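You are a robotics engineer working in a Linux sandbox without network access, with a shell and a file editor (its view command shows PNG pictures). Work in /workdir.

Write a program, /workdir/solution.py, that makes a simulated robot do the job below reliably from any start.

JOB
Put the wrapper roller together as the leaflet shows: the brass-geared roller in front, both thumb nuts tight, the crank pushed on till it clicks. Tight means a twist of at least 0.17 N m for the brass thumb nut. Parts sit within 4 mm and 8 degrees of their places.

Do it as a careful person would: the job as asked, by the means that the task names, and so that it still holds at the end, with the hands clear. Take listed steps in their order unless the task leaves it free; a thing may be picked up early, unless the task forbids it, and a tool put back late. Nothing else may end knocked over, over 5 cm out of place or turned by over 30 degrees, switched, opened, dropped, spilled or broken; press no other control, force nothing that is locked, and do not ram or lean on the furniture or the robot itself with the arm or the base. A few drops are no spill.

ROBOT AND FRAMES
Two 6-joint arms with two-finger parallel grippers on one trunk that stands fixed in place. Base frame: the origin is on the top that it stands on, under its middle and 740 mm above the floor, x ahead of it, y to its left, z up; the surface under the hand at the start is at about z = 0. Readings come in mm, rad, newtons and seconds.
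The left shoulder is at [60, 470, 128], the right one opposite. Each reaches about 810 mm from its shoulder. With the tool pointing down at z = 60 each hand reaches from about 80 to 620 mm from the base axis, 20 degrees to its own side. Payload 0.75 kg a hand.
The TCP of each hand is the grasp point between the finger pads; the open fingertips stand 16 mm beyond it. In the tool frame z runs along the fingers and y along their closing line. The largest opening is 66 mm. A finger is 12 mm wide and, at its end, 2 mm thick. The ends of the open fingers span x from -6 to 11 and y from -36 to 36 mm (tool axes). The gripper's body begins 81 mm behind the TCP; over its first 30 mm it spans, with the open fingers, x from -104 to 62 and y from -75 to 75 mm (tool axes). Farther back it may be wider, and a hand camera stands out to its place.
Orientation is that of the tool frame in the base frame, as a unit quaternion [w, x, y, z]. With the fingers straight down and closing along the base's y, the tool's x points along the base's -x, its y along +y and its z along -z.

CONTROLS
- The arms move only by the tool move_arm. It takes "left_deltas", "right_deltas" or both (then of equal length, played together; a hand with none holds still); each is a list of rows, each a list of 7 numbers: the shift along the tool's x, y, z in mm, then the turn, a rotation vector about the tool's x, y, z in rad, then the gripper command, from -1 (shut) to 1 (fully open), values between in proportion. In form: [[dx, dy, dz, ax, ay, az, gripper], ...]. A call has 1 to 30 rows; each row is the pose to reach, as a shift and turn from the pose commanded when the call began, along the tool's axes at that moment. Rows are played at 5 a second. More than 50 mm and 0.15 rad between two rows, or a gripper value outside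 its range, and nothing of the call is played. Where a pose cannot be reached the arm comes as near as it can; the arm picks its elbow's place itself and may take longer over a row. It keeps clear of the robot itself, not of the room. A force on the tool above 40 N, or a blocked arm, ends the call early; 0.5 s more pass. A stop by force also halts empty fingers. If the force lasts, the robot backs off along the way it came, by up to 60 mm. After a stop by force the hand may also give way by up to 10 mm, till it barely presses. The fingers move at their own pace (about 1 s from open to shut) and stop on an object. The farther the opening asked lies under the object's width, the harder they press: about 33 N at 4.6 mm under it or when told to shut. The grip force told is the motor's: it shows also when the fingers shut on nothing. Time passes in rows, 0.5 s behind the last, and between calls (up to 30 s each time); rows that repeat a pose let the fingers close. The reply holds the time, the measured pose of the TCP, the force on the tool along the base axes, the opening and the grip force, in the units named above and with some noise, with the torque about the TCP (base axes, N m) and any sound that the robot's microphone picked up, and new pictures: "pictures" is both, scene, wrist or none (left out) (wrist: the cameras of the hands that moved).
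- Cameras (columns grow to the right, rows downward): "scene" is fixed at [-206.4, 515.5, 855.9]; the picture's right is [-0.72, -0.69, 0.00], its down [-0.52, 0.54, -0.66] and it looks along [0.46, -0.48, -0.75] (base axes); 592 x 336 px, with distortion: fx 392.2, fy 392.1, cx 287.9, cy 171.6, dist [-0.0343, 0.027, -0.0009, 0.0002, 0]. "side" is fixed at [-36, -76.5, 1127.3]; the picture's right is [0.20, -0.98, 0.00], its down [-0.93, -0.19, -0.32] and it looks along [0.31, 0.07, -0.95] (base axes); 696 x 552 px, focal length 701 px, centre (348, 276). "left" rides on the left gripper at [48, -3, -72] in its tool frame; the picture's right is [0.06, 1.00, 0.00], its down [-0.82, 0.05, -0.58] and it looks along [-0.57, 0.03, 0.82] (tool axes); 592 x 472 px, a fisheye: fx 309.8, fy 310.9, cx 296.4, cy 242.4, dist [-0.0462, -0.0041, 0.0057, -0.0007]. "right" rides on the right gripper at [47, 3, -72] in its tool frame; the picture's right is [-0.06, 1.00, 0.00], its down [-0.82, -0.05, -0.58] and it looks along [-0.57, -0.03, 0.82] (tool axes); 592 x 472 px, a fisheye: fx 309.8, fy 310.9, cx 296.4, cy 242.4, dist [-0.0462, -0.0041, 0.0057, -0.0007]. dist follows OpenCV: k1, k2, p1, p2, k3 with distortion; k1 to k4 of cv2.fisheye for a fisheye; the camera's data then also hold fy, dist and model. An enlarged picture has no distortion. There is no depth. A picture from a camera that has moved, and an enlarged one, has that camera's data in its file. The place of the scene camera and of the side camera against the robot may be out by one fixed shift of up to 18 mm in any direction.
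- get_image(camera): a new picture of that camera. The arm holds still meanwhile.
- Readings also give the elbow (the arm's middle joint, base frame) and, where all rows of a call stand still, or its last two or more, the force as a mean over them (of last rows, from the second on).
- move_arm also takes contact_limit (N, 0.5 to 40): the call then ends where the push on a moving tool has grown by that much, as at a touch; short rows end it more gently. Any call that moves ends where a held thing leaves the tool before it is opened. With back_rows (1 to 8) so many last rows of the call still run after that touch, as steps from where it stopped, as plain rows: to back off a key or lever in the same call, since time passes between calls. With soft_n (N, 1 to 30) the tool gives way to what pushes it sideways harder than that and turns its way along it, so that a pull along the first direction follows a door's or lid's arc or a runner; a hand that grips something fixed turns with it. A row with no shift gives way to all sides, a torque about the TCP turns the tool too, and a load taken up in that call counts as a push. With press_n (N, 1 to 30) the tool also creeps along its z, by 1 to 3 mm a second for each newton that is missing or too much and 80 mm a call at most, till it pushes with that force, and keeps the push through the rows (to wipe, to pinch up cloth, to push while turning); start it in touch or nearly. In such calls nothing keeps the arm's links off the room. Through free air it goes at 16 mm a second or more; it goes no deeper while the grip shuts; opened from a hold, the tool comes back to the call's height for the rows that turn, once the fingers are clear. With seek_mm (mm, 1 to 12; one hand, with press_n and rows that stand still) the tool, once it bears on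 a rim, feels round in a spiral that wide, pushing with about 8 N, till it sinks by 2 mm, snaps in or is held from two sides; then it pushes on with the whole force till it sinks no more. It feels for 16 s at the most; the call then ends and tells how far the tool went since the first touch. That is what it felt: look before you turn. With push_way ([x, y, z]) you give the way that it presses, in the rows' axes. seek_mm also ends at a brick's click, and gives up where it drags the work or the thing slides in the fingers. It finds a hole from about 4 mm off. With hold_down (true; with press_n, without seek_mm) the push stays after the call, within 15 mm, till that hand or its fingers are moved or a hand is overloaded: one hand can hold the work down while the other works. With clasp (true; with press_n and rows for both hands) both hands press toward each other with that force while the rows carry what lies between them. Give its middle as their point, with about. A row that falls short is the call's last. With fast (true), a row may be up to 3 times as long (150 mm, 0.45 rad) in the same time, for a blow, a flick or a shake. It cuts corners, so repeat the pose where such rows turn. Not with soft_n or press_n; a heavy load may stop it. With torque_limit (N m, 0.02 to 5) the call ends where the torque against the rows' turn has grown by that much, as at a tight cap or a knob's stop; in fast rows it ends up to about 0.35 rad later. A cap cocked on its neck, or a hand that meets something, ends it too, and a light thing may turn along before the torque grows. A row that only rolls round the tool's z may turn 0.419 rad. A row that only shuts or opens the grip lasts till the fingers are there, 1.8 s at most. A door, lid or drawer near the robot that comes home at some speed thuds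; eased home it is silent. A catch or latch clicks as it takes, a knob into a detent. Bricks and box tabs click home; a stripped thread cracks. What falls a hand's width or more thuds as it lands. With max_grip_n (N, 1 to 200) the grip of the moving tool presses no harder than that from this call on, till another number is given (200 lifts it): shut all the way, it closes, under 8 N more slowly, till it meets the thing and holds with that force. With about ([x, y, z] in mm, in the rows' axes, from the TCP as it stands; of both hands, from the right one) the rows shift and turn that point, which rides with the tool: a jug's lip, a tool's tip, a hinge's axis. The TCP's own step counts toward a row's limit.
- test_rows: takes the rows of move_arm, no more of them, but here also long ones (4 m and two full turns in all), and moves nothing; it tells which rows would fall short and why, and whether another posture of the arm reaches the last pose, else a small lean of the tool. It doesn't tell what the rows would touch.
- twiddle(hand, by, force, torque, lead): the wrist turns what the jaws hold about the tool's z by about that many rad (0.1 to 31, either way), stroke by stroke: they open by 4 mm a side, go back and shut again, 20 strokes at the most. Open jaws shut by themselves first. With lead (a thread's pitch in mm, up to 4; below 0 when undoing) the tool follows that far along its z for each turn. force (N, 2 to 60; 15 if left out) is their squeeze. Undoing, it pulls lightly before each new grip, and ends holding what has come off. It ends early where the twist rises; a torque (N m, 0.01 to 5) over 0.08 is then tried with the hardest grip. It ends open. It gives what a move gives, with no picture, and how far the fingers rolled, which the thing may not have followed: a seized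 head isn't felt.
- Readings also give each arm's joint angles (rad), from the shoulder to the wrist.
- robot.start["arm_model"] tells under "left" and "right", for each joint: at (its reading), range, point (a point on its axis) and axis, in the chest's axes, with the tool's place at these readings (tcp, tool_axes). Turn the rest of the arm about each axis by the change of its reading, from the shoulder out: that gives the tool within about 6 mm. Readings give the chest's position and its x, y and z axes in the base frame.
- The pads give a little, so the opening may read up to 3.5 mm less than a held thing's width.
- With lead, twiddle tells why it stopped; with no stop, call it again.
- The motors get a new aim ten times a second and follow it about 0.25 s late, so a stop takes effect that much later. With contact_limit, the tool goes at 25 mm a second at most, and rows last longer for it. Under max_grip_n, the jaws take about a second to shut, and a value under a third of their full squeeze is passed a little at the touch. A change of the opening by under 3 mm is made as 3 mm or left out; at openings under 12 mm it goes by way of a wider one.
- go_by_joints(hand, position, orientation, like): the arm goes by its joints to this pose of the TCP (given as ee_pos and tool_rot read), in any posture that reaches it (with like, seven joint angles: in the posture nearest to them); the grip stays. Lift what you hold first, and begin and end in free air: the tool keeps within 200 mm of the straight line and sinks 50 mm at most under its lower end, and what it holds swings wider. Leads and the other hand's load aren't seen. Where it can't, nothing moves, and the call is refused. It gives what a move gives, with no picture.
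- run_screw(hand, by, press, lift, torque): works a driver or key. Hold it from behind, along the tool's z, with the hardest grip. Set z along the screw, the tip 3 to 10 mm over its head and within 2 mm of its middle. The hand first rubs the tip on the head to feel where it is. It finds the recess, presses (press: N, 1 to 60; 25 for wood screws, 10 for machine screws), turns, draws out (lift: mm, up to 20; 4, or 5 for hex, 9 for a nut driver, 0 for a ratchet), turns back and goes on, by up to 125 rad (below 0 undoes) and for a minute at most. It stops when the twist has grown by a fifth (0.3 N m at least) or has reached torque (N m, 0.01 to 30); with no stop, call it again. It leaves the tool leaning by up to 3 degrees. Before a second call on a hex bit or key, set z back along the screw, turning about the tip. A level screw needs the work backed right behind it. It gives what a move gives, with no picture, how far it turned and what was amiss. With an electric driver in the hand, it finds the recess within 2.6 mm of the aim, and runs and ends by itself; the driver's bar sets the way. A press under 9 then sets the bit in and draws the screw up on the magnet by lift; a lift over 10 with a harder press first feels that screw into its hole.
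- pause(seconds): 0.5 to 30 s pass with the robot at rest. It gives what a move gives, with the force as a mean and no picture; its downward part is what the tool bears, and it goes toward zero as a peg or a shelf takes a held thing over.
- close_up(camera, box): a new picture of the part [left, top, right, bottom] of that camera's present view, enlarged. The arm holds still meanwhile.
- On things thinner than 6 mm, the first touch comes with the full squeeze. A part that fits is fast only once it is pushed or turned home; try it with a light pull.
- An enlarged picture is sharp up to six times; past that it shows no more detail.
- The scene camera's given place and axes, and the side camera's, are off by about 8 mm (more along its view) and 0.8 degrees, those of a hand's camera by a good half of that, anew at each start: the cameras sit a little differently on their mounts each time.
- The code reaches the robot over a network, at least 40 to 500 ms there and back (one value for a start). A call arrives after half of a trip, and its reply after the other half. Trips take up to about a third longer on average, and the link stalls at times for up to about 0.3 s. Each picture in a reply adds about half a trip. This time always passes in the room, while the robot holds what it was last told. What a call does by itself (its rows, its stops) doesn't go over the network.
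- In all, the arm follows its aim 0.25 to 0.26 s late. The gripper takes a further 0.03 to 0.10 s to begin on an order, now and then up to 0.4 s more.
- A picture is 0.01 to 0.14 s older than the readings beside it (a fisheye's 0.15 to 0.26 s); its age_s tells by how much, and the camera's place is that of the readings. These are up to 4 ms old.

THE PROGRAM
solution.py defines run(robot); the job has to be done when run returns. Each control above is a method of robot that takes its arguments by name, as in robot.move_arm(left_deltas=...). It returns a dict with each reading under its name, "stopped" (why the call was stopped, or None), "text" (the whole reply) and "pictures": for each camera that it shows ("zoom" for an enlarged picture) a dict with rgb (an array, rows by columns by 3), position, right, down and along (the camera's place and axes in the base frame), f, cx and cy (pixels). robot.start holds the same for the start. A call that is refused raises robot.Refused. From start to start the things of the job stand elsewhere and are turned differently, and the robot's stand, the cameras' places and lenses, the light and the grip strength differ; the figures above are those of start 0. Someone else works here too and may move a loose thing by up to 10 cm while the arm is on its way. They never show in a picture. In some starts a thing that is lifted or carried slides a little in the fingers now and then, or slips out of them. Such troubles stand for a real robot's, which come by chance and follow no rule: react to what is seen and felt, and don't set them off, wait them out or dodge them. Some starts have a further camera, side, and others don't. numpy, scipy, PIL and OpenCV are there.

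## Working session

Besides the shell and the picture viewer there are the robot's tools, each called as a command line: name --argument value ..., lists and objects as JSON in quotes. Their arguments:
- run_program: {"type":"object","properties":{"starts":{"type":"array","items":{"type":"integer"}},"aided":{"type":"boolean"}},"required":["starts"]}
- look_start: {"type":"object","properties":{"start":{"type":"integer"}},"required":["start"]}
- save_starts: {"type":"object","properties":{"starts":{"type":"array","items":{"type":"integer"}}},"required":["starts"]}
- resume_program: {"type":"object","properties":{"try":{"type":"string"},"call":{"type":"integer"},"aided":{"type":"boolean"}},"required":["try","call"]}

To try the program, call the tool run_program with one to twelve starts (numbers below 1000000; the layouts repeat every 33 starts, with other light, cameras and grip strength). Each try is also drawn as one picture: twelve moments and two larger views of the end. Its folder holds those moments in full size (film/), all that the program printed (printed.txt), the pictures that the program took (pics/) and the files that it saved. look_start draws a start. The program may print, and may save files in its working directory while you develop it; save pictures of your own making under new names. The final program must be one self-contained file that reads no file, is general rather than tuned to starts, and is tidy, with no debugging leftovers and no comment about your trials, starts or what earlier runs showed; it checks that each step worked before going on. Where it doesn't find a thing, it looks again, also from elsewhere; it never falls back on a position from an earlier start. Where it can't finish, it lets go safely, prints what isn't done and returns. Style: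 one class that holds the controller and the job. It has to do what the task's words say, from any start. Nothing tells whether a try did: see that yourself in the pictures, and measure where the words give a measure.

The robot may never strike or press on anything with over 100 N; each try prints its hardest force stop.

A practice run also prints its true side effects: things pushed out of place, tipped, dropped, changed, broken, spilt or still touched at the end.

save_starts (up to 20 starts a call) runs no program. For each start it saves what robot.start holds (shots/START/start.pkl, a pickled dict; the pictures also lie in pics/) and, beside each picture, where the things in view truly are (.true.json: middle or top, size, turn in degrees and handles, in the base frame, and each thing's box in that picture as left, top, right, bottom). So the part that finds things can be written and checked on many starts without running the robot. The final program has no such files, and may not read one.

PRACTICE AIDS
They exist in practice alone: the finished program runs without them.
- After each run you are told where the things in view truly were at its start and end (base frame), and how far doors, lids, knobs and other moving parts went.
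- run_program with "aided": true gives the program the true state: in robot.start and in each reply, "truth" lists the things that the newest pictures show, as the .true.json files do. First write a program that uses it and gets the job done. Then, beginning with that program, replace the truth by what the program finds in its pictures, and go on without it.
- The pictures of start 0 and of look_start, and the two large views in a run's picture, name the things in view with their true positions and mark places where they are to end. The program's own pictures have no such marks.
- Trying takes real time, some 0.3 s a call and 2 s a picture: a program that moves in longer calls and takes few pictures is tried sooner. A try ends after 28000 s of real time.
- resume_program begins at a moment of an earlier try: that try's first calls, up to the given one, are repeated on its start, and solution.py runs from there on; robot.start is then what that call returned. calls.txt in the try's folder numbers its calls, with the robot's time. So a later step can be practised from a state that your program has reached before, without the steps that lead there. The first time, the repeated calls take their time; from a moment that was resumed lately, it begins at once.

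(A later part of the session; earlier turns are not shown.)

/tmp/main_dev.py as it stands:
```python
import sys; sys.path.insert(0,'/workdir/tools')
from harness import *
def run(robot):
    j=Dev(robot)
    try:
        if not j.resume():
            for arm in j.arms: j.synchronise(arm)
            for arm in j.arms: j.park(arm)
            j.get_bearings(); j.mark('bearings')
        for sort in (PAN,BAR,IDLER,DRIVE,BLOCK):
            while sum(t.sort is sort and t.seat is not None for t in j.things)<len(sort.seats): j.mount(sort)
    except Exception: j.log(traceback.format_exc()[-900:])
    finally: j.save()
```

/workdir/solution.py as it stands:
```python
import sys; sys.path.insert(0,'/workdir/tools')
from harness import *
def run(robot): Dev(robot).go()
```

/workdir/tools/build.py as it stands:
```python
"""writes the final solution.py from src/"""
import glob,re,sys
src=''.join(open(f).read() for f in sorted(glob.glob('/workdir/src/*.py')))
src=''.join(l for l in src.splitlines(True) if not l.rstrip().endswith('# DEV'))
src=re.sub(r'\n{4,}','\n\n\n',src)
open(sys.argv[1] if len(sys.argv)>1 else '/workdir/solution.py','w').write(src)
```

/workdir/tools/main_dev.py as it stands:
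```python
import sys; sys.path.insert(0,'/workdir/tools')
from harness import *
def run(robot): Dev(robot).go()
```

run_program --starts '[1,3,4,5,6,9,10,11,12,13,14,15]' --aided true

```text
start 1: the program ran to its end; ended at 1156 s after 698 calls; force stops 0; side effects: none; picture: runs/036_start1/film.png
truly, at the start (base frame, mm): steel flour pan middle [241.0, 323.0, 18.0], turned -166.0 degrees; white wiper bar middle [515.0, -290.0, 23.0], turned -90.0 degrees; drive roller middle [490.0, 281.0, 25.0], turned 0.0 degrees; blue bearing block middle [172.0, -135.0, 15.0], turned -54.0 degrees; white wiper bar middle [470.0, -290.0, 23.0], turned -90.0 degrees; idler roller middle [420.0, 292.0, 25.0], turned 0.0 degrees; blue bearing block middle [169.0, 82.0, 15.0], turned -106.0 degrees; yellow hopper middle [208.0, -315.0, 26.0], turned -119.0 degrees; grey gear guard middle [375.0, -195.0, 58.0], turned -90.0 degrees; brass thumb nut middle [265.0, -43.0, 17.0], turned -132.0 degrees; brass thumb nut middle [279.0, -183.0, 17.0], turned -178.0 degrees; crank middle [400.0, -317.0, 19.0], turned 0.0 degrees; red roller frame middle [415.0, 14.0, 77.0], turned -90.0 degrees; green drying board middle [385.0, 0.0, 11.0], turned -90.0 degrees; wrapper roller leaflet middle [637.0, 0.0, 133.0], turned -90.0 degrees
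truly, at the end (base frame, mm): steel flour pan middle [415.0, 0.0, 31.0], turned -90.0 degrees; white wiper bar middle [378.0, -2.0, 105.0], turned -90.0 degrees; drive roller middle [400.0, -2.0, 98.0], turned 0.0 degrees; blue bearing block middle [415.0, -89.0, 118.0], turned -90.0 degrees; white wiper bar middle [453.0, 0.0, 105.0], turned -90.0 degrees; idler roller middle [431.0, 6.0, 98.0], turned 180.0 degrees; blue bearing block middle [415.0, 91.0, 118.0], turned -90.0 degrees; yellow hopper middle [416.0, 0.0, 134.0], turned -89.0 degrees; grey gear guard middle [414.0, 115.0, 71.0], turned -90.0 degrees; brass thumb nut middle [415.0, 90.0, 142.0], turned -18.0 degrees; brass thumb nut middle [415.0, -90.0, 142.0], turned 171.0 degrees; crank middle [400.0, -144.0, 70.0], turned 4.0 degrees; delivery label middle [295.0, -650.0, 75.0], turned -90.0 degrees; label feeder middle [321.0, -650.0, 38.0], turned -90.0 degrees; prawn dumpling pack middle [125.0, -665.0, 20.0], turned -87.0 degrees; chicken dumpling pack middle [25.0, -665.0, 20.0], turned -87.0 degrees
The wrapper roller is put together.
calls 698 pics 97 real 1343 cpu 54

start 3: the program ran to its end; ended at 1549 s after 934 calls; force stops 0; side effects: none; picture: runs/036_start3/film.png
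truly, at the start (base frame, mm): steel flour pan middle [274.0, 395.0, 18.0], turned 43.0 degrees; white wiper bar middle [536.0, -331.0, 23.0], turned 114.0 degrees; drive roller middle [490.0, 281.0, 25.0], turned 0.0 degrees; blue bearing block middle [262.0, 213.0, 23.0], turned 5.0 degrees; white wiper bar middle [470.0, -290.0, 23.0], turned -90.0 degrees; idler roller middle [420.0, 292.0, 25.0], turned 0.0 degrees; blue bearing block middle [159.0, 18.0, 15.0], turned 86.0 degrees; yellow hopper middle [205.0, -322.0, 26.0], turned -117.0 degrees; grey gear guard middle [375.0, -195.0, 58.0], turned -90.0 degrees; brass thumb nut middle [282.0, -74.0, 17.0], turned -77.0 degrees; brass thumb nut middle [263.0, -189.0, 17.0], turned -112.0 degrees; crank middle [400.0, -317.0, 19.0], turned 0.0 degrees; red roller frame middle [415.0, 14.0, 77.0], turned -90.0 degrees; green drying board middle [385.0, 0.0, 11.0], turned -90.0 degrees; wrapper roller leaflet middle [637.0, 0.0, 133.0], turned -90.0 degrees
truly, at the end (base frame, mm): steel flour pan middle [414.0, 0.0, 31.0], turned 91.0 degrees; white wiper bar middle [377.0, -1.0, 105.0], turned -90.0 degrees; drive roller middle [398.0, -2.0, 98.0], turned 0.0 degrees; blue bearing block middle [414.0, 91.0, 118.0], turned 90.0 degrees; white wiper bar middle [453.0, 1.0, 105.0], turned -90.0 degrees; idler roller middle [430.0, 6.0, 98.0], turned -180.0 degrees; blue bearing block middle [415.0, -90.0, 119.0], turned -89.0 degrees; yellow hopper middle [416.0, -1.0, 134.0], turned -89.0 degrees; grey gear guard middle [414.0, 116.0, 71.0], turned -89.0 degrees; brass thumb nut middle [414.0, 91.0, 142.0], turned -23.0 degrees; brass thumb nut middle [415.0, -89.0, 142.0], turned -59.0 degrees; crank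 middle [400.0, -144.0, 70.0], turned 1.0 degrees; delivery label middle [295.0, -650.0, 75.0], turned -90.0 degrees; label feeder middle [321.0, -650.0, 38.0], turned -90.0 degrees; prawn dumpling pack middle [125.0, -665.0, 20.0], turned -87.0 degrees
The wrapper roller is put together.
calls 934 pics 128 real 1748 cpu 71

start 4: the program ran to its end; ended at 346 s after 185 calls; force stops 0; side effects: none; picture: runs/036_start4/film.png
truly, at the start (base frame, mm): steel flour pan middle [262.0, 386.0, 18.0], turned 109.0 degrees; white wiper bar middle [515.0, -290.0, 23.0], turned -90.0 degrees; drive roller middle [490.0, 281.0, 25.0], turned 0.0 degrees; blue bearing block middle [132.0, 184.0, 15.0], turned 50.0 degrees; white wiper bar middle [470.0, -290.0, 23.0], turned -90.0 degrees; idler roller middle [420.0, 292.0, 25.0], turned 0.0 degrees; blue bearing block middle [238.0, 39.0, 23.0], turned 166.0 degrees; yellow hopper middle [243.0, -422.0, 26.0], turned 97.0 degrees; grey gear guard middle [375.0, -195.0, 58.0], turned -90.0 degrees; brass thumb nut middle [275.0, -129.0, 17.0], turned -13.0 degrees; brass thumb nut middle [269.0, -204.0, 17.0], turned 75.0 degrees; crank middle [400.0, -317.0, 19.0], turned 0.0 degrees; delivery label middle [295.0, -650.0, 75.0], turned -90.0 degrees; label feeder middle [321.0, -650.0, 38.0], turned -90.0 degrees; red roller frame middle [415.0, 14.0, 77.0], turned -90.0 degrees; prawn dumpling pack middle [125.0, -665.0, 20.0], turned -87.0 degrees
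truly, at the end (base frame, mm): steel flour pan middle [262.0, 386.0, 18.0], turned 109.0 degrees; white wiper bar middle [515.0, -290.0, 23.0], turned -90.0 degrees; drive roller middle [490.0, 281.0, 25.0], turned 0.0 degrees; blue bearing block middle [132.0, 184.0, 15.0], turned 50.0 degrees; white wiper bar middle [470.0, -290.0, 23.0], turned -90.0 degrees; idler roller middle [420.0, 292.0, 25.0], turned 0.0 degrees; blue bearing block middle [238.0, 39.0, 23.0], turned 166.0 degrees; yellow hopper middle [243.0, -422.0, 26.0], turned 97.0 degrees; grey gear guard middle [375.0, -195.0, 58.0], turned -90.0 degrees; brass thumb nut middle [275.0, -129.0, 17.0], turned -13.0 degrees; brass thumb nut middle [269.0, -204.0, 17.0], turned 75.0 degrees; crank middle [400.0, -317.0, 19.0], turned 0.0 degrees; delivery label middle [295.0, -650.0, 75.0], turned -90.0 degrees; label feeder middle [321.0, -650.0, 38.0], turned -90.0 degrees; prawn dumpling pack middle [125.0, -665.0, 20.0], turned -87.0 degrees; chicken dumpling pack middle [25.0, -665.0, 20.0], turned -87.0 degrees
Stopped: the fingers did not get round the pan
Not done: pan, bar, idler, drive roller, block, nut, guard, hopper, crank
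calls 185 pics 33 real 298 cpu 34

start 5: the program ran to its end; ended at 1976 s after 1255 calls; force stops 0; side effects: none; picture: runs/036_start5/film.png
truly, at the start (base frame, mm): steel flour pan middle [274.0, 270.0, 18.0], turned -166.0 degrees; white wiper bar middle [515.0, -290.0, 23.0], turned -90.0 degrees; drive roller middle [490.0, 281.0, 25.0], turned 0.0 degrees; blue bearing block middle [280.0, 145.0, 23.0], turned 0.0 degrees; white wiper bar middle [470.0, -290.0, 23.0], turned -90.0 degrees; idler roller middle [420.0, 292.0, 25.0], turned 0.0 degrees; blue bearing block middle [225.0, 52.0, 19.0], turned 55.0 degrees; yellow hopper middle [204.0, -325.0, 26.0], turned -55.0 degrees; grey gear guard middle [375.0, -195.0, 58.0], turned -90.0 degrees; brass thumb nut middle [294.0, -44.0, 17.0], turned 3.0 degrees; brass thumb nut middle [275.0, -155.0, 17.0], turned -90.0 degrees; crank middle [400.0, -317.0, 19.0], turned 0.0 degrees; red roller frame middle [415.0, 14.0, 77.0], turned -90.0 degrees; green drying board middle [385.0, 0.0, 11.0], turned -90.0 degrees; wrapper roller leaflet middle [637.0, 0.0, 133.0], turned -90.0 degrees
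truly, at the end (base frame, mm): steel flour pan middle [416.0, 1.0, 31.0], turned -90.0 degrees; white wiper bar middle [453.0, -1.0, 105.0], turned -90.0 degrees; drive roller middle [399.0, -5.0, 98.0], turned 0.0 degrees; blue bearing block middle [415.0, 91.0, 118.0], turned 90.0 degrees; white wiper bar middle [377.0, -1.0, 105.0], turned 90.0 degrees; idler roller middle [431.0, 6.0, 98.0], turned -180.0 degrees; blue bearing block middle [414.0, -90.0, 118.0], turned -90.0 degrees; yellow hopper middle [416.0, -1.0, 134.0], turned 90.0 degrees; grey gear guard middle [414.0, 115.0, 71.0], turned -90.0 degrees; brass thumb nut middle [415.0, 90.0, 142.0], turned -6.0 degrees; brass thumb nut middle [415.0, -90.0, 142.0], turned 78.0 degrees; crank middle [335.0, -151.0, 41.0], turned -52.0 degrees; delivery label middle [295.0, -650.0, 75.0], turned -90.0 degrees; label feeder middle [321.0, -650.0, 38.0], turned -90.0 degrees; prawn dumpling pack middle [125.0, -665.0, 20.0], turned -87.0 degrees; chicken dumpling pack middle [25.0, -665.0, 20.0], turned -87.0 degrees
Stopped: no crank was found
Not done: crank
calls 1255 pics 272 real 1949 cpu 127

start 6: the program ran to its end; ended at 1136 s after 644 calls; force stops 0; side effects: none; picture: runs/036_start6/film.png
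truly, at the start (base frame, mm): steel flour pan middle [267.0, 343.0, 18.0], turned 145.0 degrees; white wiper bar middle [490.0, -397.0, 23.0], turned 83.0 degrees; drive roller middle [490.0, 281.0, 25.0], turned 0.0 degrees; blue bearing block middle [127.0, -63.0, 15.0], turned -2.0 degrees; white wiper bar middle [557.0, -356.0, 15.0], turned 96.0 degrees; idler roller middle [420.0, 292.0, 25.0], turned 0.0 degrees; blue bearing block middle [266.0, 113.0, 23.0], turned 25.0 degrees; yellow hopper middle [213.0, -334.0, 26.0], turned -116.0 degrees; grey gear guard middle [375.0, -195.0, 58.0], turned -90.0 degrees; brass thumb nut middle [274.0, -109.0, 17.0], turned -139.0 degrees; brass thumb nut middle [275.0, -155.0, 17.0], turned -90.0 degrees; crank middle [400.0, -317.0, 19.0], turned 0.0 degrees; delivery label middle [295.0, -650.0, 75.0], turned -90.0 degrees; label feeder middle [321.0, -650.0, 38.0], turned -90.0 degrees; red roller frame middle [415.0, 14.0, 77.0], turned -90.0 degrees; green drying board middle [385.0, 0.0, 11.0], turned -90.0 degrees
truly, at the end (base frame, mm): steel flour pan middle [415.0, -1.0, 31.0], turned -89.0 degrees; white wiper bar middle [490.0, -397.0, 23.0], turned 83.0 degrees; drive roller middle [490.0, 281.0, 25.0], turned 0.0 degrees; blue bearing block middle [127.0, -63.0, 15.0], turned -2.0 degrees; white wiper bar middle [557.0, -356.0, 15.0], turned 96.0 degrees; idler roller middle [420.0, 292.0, 25.0], turned 0.0 degrees; blue bearing block middle [266.0, 113.0, 23.0], turned 25.0 degrees; yellow hopper middle [213.0, -334.0, 26.0], turned -116.0 degrees; grey gear guard middle [375.0, -195.0, 58.0], turned -90.0 degrees; brass thumb nut middle [274.0, -109.0, 17.0], turned -139.0 degrees; brass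 thumb nut middle [275.0, -155.0, 17.0], turned -90.0 degrees; crank middle [400.0, -317.0, 19.0], turned 0.0 degrees; delivery label middle [295.0, -650.0, 75.0], turned -90.0 degrees; label feeder middle [321.0, -650.0, 38.0], turned -90.0 degrees; prawn dumpling pack middle [125.0, -665.0, 20.0], turned -87.0 degrees; chicken dumpling pack middle [25.0, -665.0, 20.0], turned -87.0 degrees
Stopped: no pan was found
Not done: pan, bar, idler, drive roller, block, nut, guard, hopper, crank
calls 644 pics 195 real 918 cpu 87

start 9: the program ran to its end; ended at 1015 s after 569 calls; force stops 0; side effects: none; picture: runs/036_start9/film.png
truly, at the start (base frame, mm): steel flour pan middle [273.0, 328.0, 18.0], turned 35.0 degrees; white wiper bar middle [554.0, -328.0, 15.0], turned 89.0 degrees; drive roller middle [490.0, 281.0, 25.0], turned 0.0 degrees; blue bearing block middle [207.0, -65.0, 10.0], turned -5.0 degrees; white wiper bar middle [470.0, -290.0, 23.0], turned -90.0 degrees; idler roller middle [420.0, 292.0, 25.0], turned 0.0 degrees; blue bearing block middle [210.0, 156.0, 10.0], turned 160.0 degrees; yellow hopper middle [258.0, -353.0, 30.0], turned 167.0 degrees; grey gear guard middle [375.0, -195.0, 58.0], turned -90.0 degrees; brass thumb nut middle [275.0, -85.0, 17.0], turned -90.0 degrees; brass thumb nut middle [275.0, -155.0, 17.0], turned -90.0 degrees; crank middle [400.0, -317.0, 19.0], turned 0.0 degrees; red roller frame middle [415.0, 14.0, 77.0], turned -90.0 degrees; green drying board middle [385.0, 0.0, 11.0], turned -90.0 degrees; wrapper roller leaflet middle [644.0, 2.0, 133.0], turned -90.0 degrees
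truly, at the end (base frame, mm): steel flour pan middle [416.0, 1.0, 31.0], turned -90.0 degrees; white wiper bar middle [554.0, -328.0, 15.0], turned 89.0 degrees; drive roller middle [490.0, 281.0, 25.0], turned 0.0 degrees; blue bearing block middle [207.0, -65.0, 10.0], turned -5.0 degrees; white wiper bar middle [470.0, -290.0, 23.0], turned -90.0 degrees; idler roller middle [420.0, 292.0, 25.0], turned 0.0 degrees; blue bearing block middle [210.0, 156.0, 10.0], turned 160.0 degrees; yellow hopper middle [258.0, -353.0, 30.0], turned 167.0 degrees; grey gear guard middle [375.0, -195.0, 58.0], turned -90.0 degrees; brass thumb nut middle [275.0, -85.0, 17.0], turned -90.0 degrees; brass thumb nut middle [275.0, -155.0, 17.0], turned -90.0 degrees; crank middle [400.0, -317.0, 19.0], turned 0.0 degrees; delivery label middle [295.0, -650.0, 75.0], turned -90.0 degrees; label feeder middle [321.0, -650.0, 38.0], turned -90.0 degrees; prawn dumpling pack middle [125.0, -665.0, 20.0], turned -87.0 degrees; chicken dumpling pack middle [25.0, -665.0, 20.0], turned -87.0 degrees
Stopped: no pan was found
Not done: pan, bar, idler, drive roller, block, nut, guard, hopper, crank
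calls 569 pics 152 real 891 cpu 61

start 10: the program ran to its end; ended at 1172 s after 683 calls; force stops 0; side effects: none; picture: runs/036_start10/film.png
truly, at the start (base frame, mm): steel flour pan middle [285.0, 293.0, 18.0], turned 12.0 degrees; white wiper bar middle [515.0, -340.0, 23.0], turned -90.0 degrees; drive roller middle [490.0, 231.0, 25.0], turned 0.0 degrees; blue bearing block middle [286.0, 137.0, 23.0], turned 173.0 degrees; white wiper bar middle [470.0, -340.0, 23.0], turned -90.0 degrees; idler roller middle [420.0, 242.0, 25.0], turned 0.0 degrees; blue bearing block middle [167.0, -129.0, 15.0], turned -89.0 degrees; yellow hopper middle [248.0, -367.0, 26.0], turned -81.0 degrees; grey gear guard middle [375.0, -245.0, 58.0], turned -90.0 degrees; brass thumb nut middle [291.0, -143.0, 17.0], turned -49.0 degrees; brass thumb nut middle [296.0, -226.0, 17.0], turned -23.0 degrees; crank middle [400.0, -367.0, 19.0], turned 0.0 degrees; red roller frame middle [415.0, -36.0, 77.0], turned -90.0 degrees; green drying board middle [385.0, -50.0, 11.0], turned -90.0 degrees; wrapper roller leaflet middle [637.0, -50.0, 133.0], turned -90.0 degrees
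truly, at the end (base frame, mm): steel flour pan middle [416.0, -51.0, 31.0], turned 90.0 degrees; white wiper bar middle [453.0, -52.0, 105.0], turned -90.0 degrees; drive roller middle [399.0, -55.0, 98.0], turned 0.0 degrees; blue bearing block middle [415.0, 40.0, 119.0], turned 90.0 degrees; white wiper bar middle [377.0, -53.0, 105.0], turned -90.0 degrees; idler roller middle [430.0, -45.0, 98.0], turned 180.0 degrees; blue bearing block middle [414.0, -141.0, 118.0], turned -90.0 degrees; yellow hopper middle [248.0, -367.0, 26.0], turned -81.0 degrees; grey gear guard middle [375.0, -245.0, 58.0], turned -90.0 degrees; brass thumb nut middle [415.0, -140.0, 142.0], turned -64.0 degrees; brass thumb nut middle [246.0, -49.0, 17.0], turned 15.0 degrees; crank middle [400.0, -368.0, 19.0], turned 0.0 degrees; delivery label middle [295.0, -700.0, 75.0], turned -90.0 degrees; label feeder middle [321.0, -700.0, 38.0], turned -90.0 degrees; prawn dumpling pack middle [125.0, -715.0, 20.0], turned -87.0 degrees
Stopped: a pose is out of reach of the left arm
Not done: nut, guard, hopper, crank
calls 683 pics 104 real 1327 cpu 69

start 11: the program ran to its end; ended at 1444 s after 717 calls; force stops 0; side effects: none; picture: runs/036_start11/film.png
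truly, at the start (base frame, mm): steel flour pan middle [218.0, 351.0, 17.0], turned -33.0 degrees; white wiper bar middle [515.0, -290.0, 23.0], turned -90.0 degrees; drive roller middle [490.0, 281.0, 25.0], turned 0.0 degrees; blue bearing block middle [171.0, -119.0, 15.0], turned 70.0 degrees; white wiper bar middle [470.0, -290.0, 23.0], turned -90.0 degrees; idler roller middle [420.0, 292.0, 25.0], turned 0.0 degrees; blue bearing block middle [284.0, -10.0, 23.0], turned -12.0 degrees; yellow hopper middle [215.0, -323.0, 26.0], turned 123.0 degrees; grey gear guard middle [375.0, -195.0, 58.0], turned -90.0 degrees; brass thumb nut middle [282.0, -111.0, 17.0], turned -109.0 degrees; brass thumb nut middle [295.0, -190.0, 17.0], turned 63.0 degrees; crank middle [400.0, -317.0, 19.0], turned 0.0 degrees; red roller frame middle [415.0, 14.0, 77.0], turned -90.0 degrees; green drying board middle [385.0, 0.0, 11.0], turned -90.0 degrees; wrapper roller leaflet middle [637.0, 0.0, 133.0], turned -90.0 degrees
truly, at the end (base frame, mm): steel flour pan middle [416.0, 1.0, 34.0], turned 91.0 degrees; white wiper bar middle [453.0, 0.0, 105.0], turned -90.0 degrees; drive roller middle [399.0, -2.0, 98.0], turned 180.0 degrees; blue bearing block middle [414.0, -90.0, 119.0], turned 90.0 degrees; white wiper bar middle [377.0, -2.0, 105.0], turned 90.0 degrees; idler roller middle [431.0, 5.0, 98.0], turned -180.0 degrees; blue bearing block middle [415.0, 90.0, 118.0], turned 89.0 degrees; yellow hopper middle [415.0, 1.0, 134.0], turned -89.0 degrees; grey gear guard middle [415.0, 116.0, 71.0], turned -90.0 degrees; brass thumb nut middle [415.0, 91.0, 142.0], turned -69.0 degrees; brass thumb nut middle [415.0, -89.0, 142.0], turned 30.0 degrees; crank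 middle [400.0, -144.0, 70.0], turned 1.0 degrees; delivery label middle [295.0, -650.0, 75.0], turned -90.0 degrees; label feeder middle [321.0, -650.0, 38.0], turned -90.0 degrees; prawn dumpling pack middle [125.0, -665.0, 20.0], turned -87.0 degrees; chicken dumpling pack middle [25.0, -665.0, 20.0], turned -87.0 degrees
The wrapper roller is put together.
calls 717 pics 102 real 1622 cpu 66

start 12: the program ran to its end; ended at 1435 s after 899 calls; force stops 0; side effects: none; picture: runs/036_start12/film.png
truly, at the start (base frame, mm): steel flour pan middle [307.0, 354.0, 18.0], turned -176.0 degrees; white wiper bar middle [515.0, -290.0, 23.0], turned -90.0 degrees; drive roller middle [490.0, 281.0, 25.0], turned 0.0 degrees; blue bearing block middle [151.0, -46.0, 15.0], turned -75.0 degrees; white wiper bar middle [470.0, -290.0, 23.0], turned -90.0 degrees; idler roller middle [420.0, 292.0, 25.0], turned 0.0 degrees; blue bearing block middle [274.0, 184.0, 23.0], turned 175.0 degrees; yellow hopper middle [199.0, -313.0, 26.0], turned 47.0 degrees; grey gear guard middle [375.0, -195.0, 58.0], turned -90.0 degrees; brass thumb nut middle [275.0, -85.0, 17.0], turned -90.0 degrees; brass thumb nut middle [295.0, -172.0, 17.0], turned 2.0 degrees; crank middle [400.0, -317.0, 19.0], turned 0.0 degrees; red roller frame middle [415.0, 14.0, 77.0], turned -90.0 degrees; green drying board middle [385.0, 0.0, 11.0], turned -90.0 degrees; wrapper roller leaflet middle [644.0, 4.0, 133.0], turned -90.0 degrees
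truly, at the end (base frame, mm): steel flour pan middle [416.0, 1.0, 31.0], turned 91.0 degrees; white wiper bar middle [378.0, -2.0, 105.0], turned -90.0 degrees; drive roller middle [399.0, -2.0, 98.0], turned 0.0 degrees; blue bearing block middle [415.0, -89.0, 118.0], turned 90.0 degrees; white wiper bar middle [453.0, -1.0, 105.0], turned -90.0 degrees; idler roller middle [431.0, 6.0, 98.0], turned 180.0 degrees; blue bearing block middle [415.0, 90.0, 118.0], turned -90.0 degrees; yellow hopper middle [416.0, -1.0, 134.0], turned 90.0 degrees; grey gear guard middle [414.0, 115.0, 71.0], turned -90.0 degrees; brass thumb nut middle [415.0, 90.0, 142.0], turned -117.0 degrees; brass thumb nut middle [415.0, -90.0, 142.0], turned 32.0 degrees; crank middle [399.0, -144.0, 70.0], turned 16.0 degrees; delivery label middle [295.0, -650.0, 75.0], turned -90.0 degrees; label feeder middle [321.0, -650.0, 38.0], turned -90.0 degrees; prawn dumpling pack middle [125.0, -665.0, 20.0], turned -87.0 degrees; chicken dumpling pack middle [25.0, -665.0, 20.0], turned -87.0 degrees
The wrapper roller is put together.
calls 899 pics 165 real 1567 cpu 82

start 13: the program ran to its end; ended at 748 s after 461 calls; force stops 0; side effects: none; picture: runs/036_start13/film.png
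truly, at the start (base frame, mm): steel flour pan middle [236.0, 322.0, 18.0], turned 83.0 degrees; white wiper bar middle [515.0, -340.0, 23.0], turned -90.0 degrees; drive roller middle [490.0, 231.0, 25.0], turned 0.0 degrees; blue bearing block middle [271.0, -36.0, 23.0], turned -22.0 degrees; white wiper bar middle [470.0, -340.0, 23.0], turned -90.0 degrees; idler roller middle [420.0, 242.0, 25.0], turned 0.0 degrees; blue bearing block middle [128.0, -178.0, 15.0], turned -40.0 degrees; yellow hopper middle [272.0, -462.0, 30.0], turned -108.0 degrees; grey gear guard middle [375.0, -245.0, 58.0], turned -90.0 degrees; brass thumb nut middle [275.0, -135.0, 17.0], turned -90.0 degrees; brass thumb nut middle [288.0, -199.0, 17.0], turned -89.0 degrees; crank middle [400.0, -367.0, 19.0], turned 0.0 degrees; red roller frame middle [415.0, -36.0, 77.0], turned -90.0 degrees; green drying board middle [385.0, -50.0, 11.0], turned -90.0 degrees; wrapper roller leaflet middle [640.0, -50.0, 133.0], turned -90.0 degrees
truly, at the end (base frame, mm): steel flour pan middle [415.0, -51.0, 31.0], turned -90.0 degrees; white wiper bar middle [377.0, -52.0, 105.0], turned -90.0 degrees; drive roller middle [399.0, -54.0, 98.0], turned 180.0 degrees; blue bearing block middle [415.0, 40.0, 119.0], turned 90.0 degrees; white wiper bar middle [453.0, -51.0, 105.0], turned 90.0 degrees; idler roller middle [431.0, -43.0, 98.0], turned 180.0 degrees; blue bearing block middle [414.0, -141.0, 118.0], turned -90.0 degrees; yellow hopper middle [271.0, -463.0, 30.0], turned -108.0 degrees; grey gear guard middle [375.0, -245.0, 58.0], turned -90.0 degrees; brass thumb nut middle [264.0, -118.0, 19.0], turned -150.0 degrees; brass thumb nut middle [415.0, -140.0, 142.0],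 turned -174.0 degrees; crank middle [400.0, -368.0, 19.0], turned 0.0 degrees; delivery label middle [295.0, -700.0, 75.0], turned -90.0 degrees; label feeder middle [321.0, -700.0, 38.0], turned -90.0 degrees; prawn dumpling pack middle [125.0, -715.0, 20.0], turned -87.0 degrees
Stopped: no hand can take the nut
Not done: nut, guard, hopper, crank
calls 461 pics 84 real 855 cpu 56

start 14: the program ran to its end; ended at 1001 s after 622 calls; force stops 0; side effects: none; picture: runs/036_start14/film.png
truly, at the start (base frame, mm): steel flour pan middle [291.0, 388.0, 18.0], turned -50.0 degrees; white wiper bar middle [515.0, -290.0, 23.0], turned -90.0 degrees; drive roller middle [490.0, 281.0, 25.0], turned 0.0 degrees; blue bearing block middle [280.0, 177.0, 23.0], turned -94.0 degrees; white wiper bar middle [470.0, -290.0, 23.0], turned -90.0 degrees; idler roller middle [420.0, 292.0, 25.0], turned 0.0 degrees; blue bearing block middle [142.0, -40.0, 15.0], turned -166.0 degrees; yellow hopper middle [247.0, -392.0, 26.0], turned -99.0 degrees; grey gear guard middle [375.0, -195.0, 58.0], turned -90.0 degrees; brass thumb nut middle [275.0, -85.0, 17.0], turned -90.0 degrees; brass thumb nut middle [258.0, -134.0, 17.0], turned -145.0 degrees; crank middle [400.0, -317.0, 19.0], turned 0.0 degrees; red roller frame middle [415.0, 14.0, 77.0], turned -90.0 degrees; green drying board middle [385.0, 0.0, 11.0], turned -90.0 degrees; wrapper roller leaflet middle [642.0, -9.0, 133.0], turned -89.0 degrees
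truly, at the end (base frame, mm): steel flour pan middle [414.0, -1.0, 31.0], turned 90.0 degrees; white wiper bar middle [515.0, -290.0, 23.0], turned -90.0 degrees; drive roller middle [490.0, 281.0, 25.0], turned 0.0 degrees; blue bearing block middle [280.0, 177.0, 23.0], turned -94.0 degrees; white wiper bar middle [470.0, -290.0, 23.0], turned -90.0 degrees; idler roller middle [420.0, 292.0, 25.0], turned 0.0 degrees; blue bearing block middle [142.0, -40.0, 15.0], turned -166.0 degrees; yellow hopper middle [247.0, -392.0, 26.0], turned -99.0 degrees; grey gear guard middle [375.0, -195.0, 58.0], turned -90.0 degrees; brass thumb nut middle [275.0, -85.0, 17.0], turned -90.0 degrees; brass thumb nut middle [258.0, -134.0, 17.0], turned -145.0 degrees; crank middle [400.0, -317.0, 19.0], turned 0.0 degrees; delivery label middle [295.0, -650.0, 75.0], turned -90.0 degrees; label feeder middle [321.0, -650.0, 38.0], turned -90.0 degrees; prawn dumpling pack middle [125.0, -665.0, 20.0], turned -87.0 degrees; chicken dumpling pack middle [25.0, -665.0, 20.0], turned -87.0 degrees
Stopped: no pan was found
Not done: pan, bar, idler, drive roller, block, nut, guard, hopper, crank
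calls 622 pics 182 real 825 cpu 64

start 15: the program ran to its end; ended at 1561 s after 835 calls; force stops 0; side effects: none; picture: runs/036_start15/film.png
truly, at the start (base frame, mm): steel flour pan middle [256.0, 292.0, 18.0], turned 77.0 degrees; white wiper bar middle [465.0, -340.0, 23.0], turned -90.0 degrees; drive roller middle [440.0, 231.0, 25.0], turned 0.0 degrees; blue bearing block middle [116.0, -180.0, 15.0], turned 168.0 degrees; white wiper bar middle [271.0, -451.0, 23.0], turned -94.0 degrees; idler roller middle [370.0, 242.0, 25.0], turned 0.0 degrees; blue bearing block middle [144.0, -70.0, 15.0], turned -172.0 degrees; yellow hopper middle [142.0, -306.0, 27.0], turned 169.0 degrees; grey gear guard middle [325.0, -245.0, 58.0], turned -90.0 degrees; brass thumb nut middle [229.0, -162.0, 17.0], turned 56.0 degrees; brass thumb nut middle [225.0, -205.0, 17.0], turned -90.0 degrees; crank middle [350.0, -367.0, 19.0], turned 0.0 degrees; red roller frame middle [365.0, -36.0, 77.0], turned -90.0 degrees; green drying board middle [335.0, -50.0, 11.0], turned -90.0 degrees; wrapper roller leaflet middle [591.0, -42.0, 133.0], turned -89.0 degrees
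truly, at the end (base frame, mm): steel flour pan middle [366.0, -52.0, 34.0], turned -91.0 degrees; white wiper bar middle [402.0, -51.0, 105.0], turned 90.0 degrees; drive roller middle [349.0, -52.0, 98.0], turned 0.0 degrees; blue bearing block middle [365.0, -141.0, 118.0], turned 90.0 degrees; white wiper bar middle [327.0, -52.0, 105.0], turned 90.0 degrees; idler roller middle [380.0, -45.0, 98.0], turned 180.0 degrees; blue bearing block middle [365.0, 40.0, 118.0], turned 90.0 degrees; yellow hopper middle [366.0, -51.0, 134.0], turned -90.0 degrees; grey gear guard middle [366.0, 65.0, 71.0], turned -90.0 degrees; brass thumb nut middle [365.0, -140.0, 142.0], turned 29.0 degrees; brass thumb nut middle [365.0, 40.0, 142.0], turned -104.0 degrees; crank middle [349.0, -194.0, 70.0], turned 176.0 degrees; delivery label middle [245.0, -700.0, 75.0], turned -90.0 degrees; label feeder middle [271.0, -700.0, 38.0], turned -90.0 degrees; prawn dumpling pack middle [75.0, -715.0, 20.0], turned -87.0 degrees
The wrapper roller is put together.
calls 835 pics 123 real 1724 cpu 73
```

```bash
cd /workdir
for s in 1 3 4 5 6 9 10 11 12 13 14 15; do echo "== $s: $(grep TROUBLE runs/036_start$s/log.txt | awk '{$2="";$3=""; print}' | cut -c1-60 | head -12 | tr '\n' ';' | sed 's/the //g; s/  */ /g')"; done; grep -h ODD runs/036_start*/log.txt | cut -c1-100 | awk '{$1="";$2=""; print}' | sort | uniq -c
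```

```text
== 1: 
== 3: 720 crank could not be brought in line;737 crank could not be brought in line;770 crank could not be brought in line;807 crank could not be brought in line;876 crank could not be brought in line;
== 4: 41 fingers did not get round pan;58 fingers did not get round pan;75 fingers did not get round pan;93 fingers did not get round pan;110 fingers did not get round pan;128 fingers did not get round pan;146 fingers did not get round pan;164 fingers did not get round pan;182 fingers did not get round pan;
== 5: 80 a pose is out of reach of left arm;238 left arm was stopped: stopped in row 5 (left hand);711 right arm was stopped: stopped in row 12 (right ha;728 right arm was stopped: stopped in row 4 (right han;786 no crank was found;864 no crank was found;942 no crank was found;1020 no crank was found;1098 no crank was found;1176 no crank was found;1254 no crank was found;
== 6: 40 left arm was stopped: stopped in row 19 (left hand);97 no pan was found;175 no pan was found;253 no pan was found;331 no pan was found;409 no pan was found;487 no pan was found;565 no pan was found;643 no pan was found;
== 9: 38 left arm was stopped: stopped in row 5 (left hand):;100 a pose is out of reach of left arm;186 a pose is out of reach of right arm;197 fingers did not shut on pan;256 no pan was found;334 no pan was found;412 no pan was found;490 no pan was found;568 no pan was found;
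== 10: 38 left arm was stopped: stopped in row 5 (left hand):;90 a pose is out of reach of left arm;573 a pose is out of reach of left arm;574 a pose is out of reach of left arm;575 a pose is out of reach of left arm;576 a pose is out of reach of left arm;619 a pose is out of reach of left arm;620 a pose is out of reach of left arm;621 a pose is out of reach of left arm;622 a pose is out of reach of left arm;662 a pose is out of reach of left arm;
== 11: 423 right arm was stopped: stopped in row 8 (right han;
== 12: 711 no crank was found;789 no crank was found;847 crank did not go in;
== 13: 333 right arm was stopped: stopped in row 1 (right han;337 nut is not where it was;423 no hand can take nut;430 no hand can take nut;436 no hand can take nut;442 no hand can take nut;448 no hand can take nut;454 no hand can take nut;460 no hand can take nut;
== 14: 81 a pose is out of reach of left arm;94 fingers did not shut on pan;153 no pan was found;231 no pan was found;309 no pan was found;387 no pan was found;465 no pan was found;543 no pan was found;621 no pan was found;
== 15: 230 left arm was stopped: stopped in row 5 (left hand);
      1   ODD move_arm ["left hand out of reach, approached as far as the arm can: row 3 (row 3: the
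      1   ODD move_arm ["left hand out of reach, approached as far as the arm can: row 4 (row 4: the
      5   ODD move_arm ['heard: snap'] [('heard', 'snap')]
```

```bash
cd /workdir && for s in 1 3 5 6 9 10 11 12 13 14 15; do echo "== $s"; grep "left at pan" runs/036_start$s/log.txt | head -2 | cut -c1-200; done
```

```text
== 1
  84  133   left at pan free 0.90 [0.5 0.1 21.6 -1.8 0.2 179.6] seat 0.91 167 [0.5 0.1 21.5 -1.3 0.1 179.6] T[0, 0, 31] yaw -90 tilt 0 frame [415.0, 14.0] -90
== 3
  82  126   left at pan free 0.93 [1.0 0.8 18.3 7.9 2.1 -179.5] seat 0.92 179 [0.1 -0.6 21.2 1.3 -0.3 -179.6] T[0, 0, 31] yaw 90 tilt 0 frame [415.0, 14.0] -90
== 5
 141  198   left at pan free 0.91 [0.4 0.9 21.7 -1.3 0.2 179.7] seat 0.92 180 [0.4 0.8 21.6 -1.1 0.1 179.8] T[1, 1, 31] yaw -90 tilt 0 frame [415.0, 14.0] -90
== 6
== 9
== 10
 169  286   left at pan free 0.90 [1.6 -2.1 16.5 -6.4 -0.8 179.3] seat 0.94 186 [0.3 -0.6 21.1 2.4 0.1 179.3] T[1, -1, 31] yaw 90 tilt 0 frame [415.0, -36.0] -90
== 11
  86  157   left at pan free 0.94 [2.2 1.1 20.7 9.6 4.7 -178.8] seat 0.94 169 [1.0 1.1 22.5 2.7 1.1 -179.0] T[1, 1, 34] yaw 91 tilt 3 frame [415.0, 14.0] -90
== 12
  91  141   left at pan free 0.90 [1.6 2.8 17.9 1.3 -5.9 0.9] seat 0.90 172 [0.5 0.7 21.4 0.1 -0.8 1.0] T[0, 1, 31] yaw 91 tilt 0 frame [415.0, 14.0] -90
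== 13
  78  120   left at pan free 0.90 [-0.5 0.9 18.0 0.0 -4.6 -1.3] seat 0.94 159 [-0.2 -0.8 20.4 0.1 -0.5 -0.0] T[0, -1, 31] yaw -90 tilt 0 frame [415.0, -36.0] -90
== 14
== 15
  92  163   left at pan free 0.77 [0.0 -1.4 25.1 1.5 -3.7 1.8] seat 0.93 166 [2.0 -1.4 21.8 -0.1 -1.6 -0.7] T[2, -2, 34] yaw -90 tilt 3 frame [365.0, -36.0] -90
```

```bash
cd /workdir && grep -h "stopped " runs/036_start*/log.txt | grep -v TROUBLE | cut -c1-170; for s in 6 9 14; do echo == $s; W=170 tools/lg 036_start$s 25 110 | grep -v "study\|step" | head -22; done
```

```text
 402  665     roll 5.20 [-0.17 -91.17 152.88] -0.96 21.80 -0.36 stopped in row 8 (right hand): the torque grew by the amount
 411  678     roll 0.60 [-0.57 -90.36 154.47] -2.15 21.80 -0.33 stopped in row 5 (right hand): the torque grew by the amount
 498  856     roll 5.20 [0.50 90.40 151.63] 0.96 22.50 -0.25 stopped in row 8 (left hand): the torque grew by the amount 
 508  870     roll 0.60 [0.13 90.40 156.10] 2.33 21.80 -0.19 stopped in row 3 (left hand): the torque grew by the amount 
  38   72 stopped left stopped in row 5 (left hand): the held thing left the tool; the commanded pose is now the measured one
 494  839     roll 5.20 [-0.99 -92.39 155.03] -0.69 21.80 -0.21 stopped in row 9 (right hand): the torque grew by the amount
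 510  861     roll 5.20 [1.18 -91.22 152.89] -2.59 21.80 -0.26 stopped in row 3 (right hand): the torque grew by the amount
 518  871     roll 0.60 [0.22 -91.28 152.83] -2.54 21.80 -0.20 stopped in row 3 (right hand): the torque grew by the amount
 398  808     roll 5.20 [0.19 -91.43 152.75] -1.00 21.60 -0.37 stopped in row 8 (right hand): the torque grew by the amount
 408  825     roll 0.60 [1.05 -91.06 154.69] -2.16 21.60 -0.15 stopped in row 5 (right hand): the torque grew by the amount
 423  859 stopped right stopped in row 8 (right hand): the held thing left the tool; the commanded pose is now the measured one
 482  972     roll 5.20 [-1.17 89.81 149.82] 0.12 20.40 -0.16 stopped in row 12 (left hand): the torque grew by the amount
 519 1073     roll 5.20 [-1.40 90.12 150.98] -1.65 21.60 -0.42 stopped in row 18 (left hand): the torque grew by the amount
 526 1085     roll 0.60 [-0.59 89.98 152.86] 2.68 21.60 -0.28 stopped in row 3 (left hand): the torque grew by the amount 
 402  662     roll 5.20 [-1.14 -91.49 152.99] -0.38 21.60 -0.33 stopped in row 10 (right hand): the torque grew by the amoun
 412  676     roll 0.60 [-0.31 -90.67 152.13] -2.18 21.60 -0.25 stopped in row 4 (right hand): the torque grew by the amount
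 502  844     roll 5.20 [-0.62 90.68 154.61] 0.73 21.80 -0.43 stopped in row 9 (left hand): the torque grew by the amount 
 511  855     roll 0.60 [-0.32 89.79 154.77] 2.47 21.70 -0.20 stopped in row 3 (left hand): the torque grew by the amount 
 333  500 stopped right stopped in row 1 (right hand): the held thing left the tool; the commanded pose is now the measured one
 412  666     roll 5.20 [-0.38 -90.17 151.70] -0.36 22.40 -0.19 stopped in row 11 (right hand): the torque grew by the amoun
 417  672     roll 0.60 [1.77 -90.08 151.50] -2.31 21.80 -0.09 stopped in row 3 (right hand): the torque grew by the amount
 230  419 stopped left stopped in row 5 (left hand): the held thing left the tool; the commanded pose is now the measured one
 455  853     roll 5.20 [-0.53 -90.12 151.55] -0.80 22.30 -0.21 stopped in row 8 (right hand): the torque grew by the amount
 465  869     roll 0.60 [-2.41 -90.84 153.74] -2.18 21.80 -0.25 stopped in row 5 (right hand): the torque grew by the amount
 605 1163     roll 5.20 [0.57 89.75 154.59] 0.85 22.30 -0.22 stopped in row 9 (left hand): the torque grew by the amount 
 615 1178     roll 0.60 [-0.28 89.13 152.03] 2.23 21.60 -0.18 stopped in row 4 (left hand): the torque grew by the amount 
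 427  725     roll 5.20 [-0.07 -90.75 153.82] -1.05 22.40 -0.21 stopped in row 8 (right hand): the torque grew by the amount
 437  738     roll 0.60 [0.05 -90.80 154.29] -2.50 21.60 -0.25 stopped in row 4 (right hand): the torque grew by the amount
 535  928     roll 5.20 [-0.17 89.65 153.07] 0.92 22.40 -0.24 stopped in row 8 (left hand): the torque grew by the amount 
 544  940     roll 0.60 [0.01 90.84 153.20] 2.31 21.80 -0.26 stopped in row 6 (left hand): the torque grew by the amount 
 238  348 stopped left stopped in row 5 (left hand): the held thing left the tool; the commanded pose is now the measured one
 483  759     roll 5.20 [-1.58 89.49 153.08] 1.07 22.10 -0.20 stopped in row 8 (left hand): the torque grew by the amount 
 491  771     roll 0.60 [-0.25 89.68 153.84] 1.95 21.60 -0.23 stopped in row 6 (left hand): the torque grew by the amount 
 570  935     roll 5.20 [-0.53 -90.65 152.11] -0.83 21.60 -0.18 stopped in row 9 (right hand): the torque grew by the amount
 578  946     roll 0.60 [1.04 -90.29 154.63] -2.29 21.60 -0.20 stopped in row 3 (right hand): the torque grew by the amount
 711 1146 stopped right stopped in row 12 (right hand): the held thing left the tool; the commanded pose is now the measured one
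 728 1178 stopped right stopped in row 4 (right hand): the held thing left the tool; the commanded pose is now the measured one
  40   85 stopped left stopped in row 19 (left hand): the held thing left the tool; the commanded pose is now the measured one
  38   80 stopped left stopped in row 5 (left hand): the held thing left the tool; the commanded pose is now the measured one
== 6
  29   44 mount left [-0.7 4.3 -0.4 -0.4 -0.4 -0.3] [0.94 0.91 0.94 0.89 0.94 0.90 0.94 0.89]
  29   44 mount right [-1.7 6.3 1.9 -0.3 -0.0 0.5] [0.92 0.88 0.86 0.90 0.92 0.89 0.90 0.89]
  29   44   frame 0.96 160 [425.6 10.9 -2.0 0.0 0.0 1.9]
  29   44   frame 0.22 132 [460.0 -143.4 -2.0 -0.0 0.0 -153.8]
  29   44   frame 0.26 149 [430.7 -16.4 -2.0 -0.0 0.0 -0.8]
  29   44   frame 0.17 150 [418.5 -67.3 -2.0 0.0 -0.0 -160.8]
  29   44   frame 0.94 155 [411.0 -3.1 -2.0 -0.0 0.0 2.1]
  29   44   frame 0.53 142 [408.3 12.8 -2.0 0.0 0.0 -177.2]
  29   44   frame 0.22 123 [442.6 162.2 -2.0 -0.0 -0.0 165.5]
  29   44   frame 0.19 154 [457.5 -3.7 -2.0 -0.0 0.0 1.8]
  29   44 PLAN pan [274.0 343.1 6.9 -0.6 0.0 54.1] left 1.79 open 26 to [423.0 0.4 20.7 -0.0 -0.0 -179.8] 3 16
  33   66   seen [-0.9 1.9 0.4 -0.2 -1.2 -0.6]
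  36   70   at grasp [-0.4 -0.2 -0.7 0.3 -0.1 -0.1]
  37   72   shut [-0.0 -0.4 -0.2 0.3 0.1 0.2] 2.30
  38   73 DELIVER pan left 0.74 to [423.0 0.4 20.7 -0.0 -0.0 -179.8] 3 16
  40   85 stopped left stopped in row 19 (left hand): the held thing left the tool; the commanded pose is now the measured one
  40   85 TROUBLE the left arm was stopped: stopped in row 19 (left hand): the held thing left the tool; the commanded pose is now the measured one
  97  179 TROUBLE no pan was found
== 9
  29   48 mount left [-5.4 0.9 6.5 -0.6 -0.1 0.0] [0.96 0.90 0.97 0.89 0.84 0.92 0.96 0.93]
  29   48 mount right [-0.1 1.9 -1.0 -0.5 -0.4 0.1] [0.96 0.94 0.92 0.94 0.96 0.94 0.96 0.90]
  29   48   frame 0.96 162 [419.9 2.2 -2.0 0.0 0.0 1.0]
  29   48   frame 0.42 146 [430.1 -39.2 -2.0 0.0 0.0 1.0]
  29   48   frame 0.14 164 [426.1 -109.1 -2.0 0.0 -0.0 18.0]
  29   48   frame 0.39 164 [364.8 123.4 -2.0 -0.0 0.0 179.7]
  29   48   frame 0.95 148 [410.0 5.6 -2.0 0.0 -0.0 1.1]
  29   48   frame 0.56 136 [415.0 29.4 -2.0 0.0 0.0 -178.1]
  29   48   frame 0.15 145 [491.4 9.7 -2.0 0.0 -0.0 5.1]
  29   48   frame 0.12 156 [399.4 98.9 -2.0 -0.0 -0.0 164.6]
  29   48 PLAN pan [273.6 329.1 8.2 -0.2 -0.7 124.8] left 1.54 open 26 to [413.5 -0.7 20.7 0.0 0.0 179.6] 3 16
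  33   71   seen [0.1 0.4 -0.1 0.2 0.4 0.1]
  36   76   at grasp [0.3 0.7 -0.7 0.1 -0.1 -0.1]
  37   77   shut [0.7 1.0 0.5 -0.1 0.1 -0.0] 2.30
  38   80 stopped left stopped in row 5 (left hand): the held thing left the tool; the commanded pose is now the measured one
  38   80 TROUBLE the left arm was stopped: stopped in row 5 (left hand): the held thing left the tool; the commanded pose is now the measured one
  44   91 PLAN pan [270.7 335.2 7.3 0.3 2.7 124.4] left 1.58 open 26 to [413.6 -2.4 20.7 0.0 0.0 -0.5] 3 16
  48  100   seen [1.7 0.5 0.6 -2.2 -0.7 -0.1]
  51  105   at grasp [-0.7 -0.8 -0.7 -0.0 -0.0 0.1]
  52  106   shut [-0.5 -1.0 0.2 -0.1 -0.0 0.1] 2.30
  53  108 DELIVER pan left 0.55 to [413.4 -2.8 20.7 0.0 0.0 -0.5] 3 16
  56  125   lookout 39 1.79
== 14
  29   42 mount left [5.0 1.0 5.2 -0.3 0.0 0.5] [0.93 0.96 0.93 0.93 0.93 0.96 0.93 0.96]
  29   42 mount right [-1.0 0.8 2.6 -0.2 0.2 -0.2] [0.97 0.96 0.97 0.96 0.92 0.96 0.97 0.95]
  29   42   frame 0.94 163 [417.2 2.0 -2.0 0.0 0.0 -0.5]
  29   42   frame 0.39 145 [424.1 -40.3 -2.0 0.0 0.0 -1.2]
  29   42   frame 0.27 169 [383.5 95.7 -2.0 -0.0 0.0 179.4]
  29   42   frame 0.21 123 [442.6 -163.8 -2.0 0.0 0.0 13.0]
  29   42   frame 0.95 151 [424.2 1.0 -2.0 0.0 -0.0 -3.2]
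  29   42   frame 0.56 138 [431.1 22.2 -2.0 -0.0 -0.0 178.0]
  29   42   frame 0.17 152 [495.2 -1.8 -2.0 0.0 -0.0 2.2]
  29   42   frame 0.14 149 [441.4 121.6 -2.0 -0.0 0.0 162.7]
  29   42 PLAN pan [293.1 387.2 8.4 -0.2 -1.1 39.4] left 1.56 open 26 to [412.6 -2.5 20.7 0.0 0.0 179.4] 3 16
  33   64   seen [-2.5 -0.1 -0.9 -1.2 -0.0 0.5]
  36   68   at grasp [0.4 -0.3 -0.7 -0.1 -0.1 0.0]
  37   69   shut [0.2 -0.9 0.2 0.1 -0.2 0.1] 2.40
  38   71 DELIVER pan left 0.57 to [412.5 -2.8 20.7 0.0 0.0 179.4] 3 16
  41   84   lookout 39 1.79
  46   95   hold [-2.4 0.4 -0.2 -1.5 2.3 1.1] 2.20 at [1.2 0.7 135.0 3.3 3.4 178.9] T[2, -1, 135] yaw 90 tilt 2 frame [415.0, 14.0] -90
  47   97   align 7.78 0.91
  50   98   hold [0.6 -0.1 -0.0 -0.1 -0.1 -0.4] 2.20 at [0.4 -0.5 140.4 -0.1 0.0 -179.5] T[0, -2, 141] yaw 91 tilt 1 frame [415.0, 14.0] -90
  52  102   align 2.07 1.00
  68  115   hold [-0.9 1.3 0.1 0.9 12.4 -0.0] 2.20 at [-2.2 -1.2 50.2 2.4 -19.6 -178.8] T[-1, -1, 50] yaw 90 tilt 13 frame [415.0, 14.0] -90
  69  118   align 9.15 1.22
```

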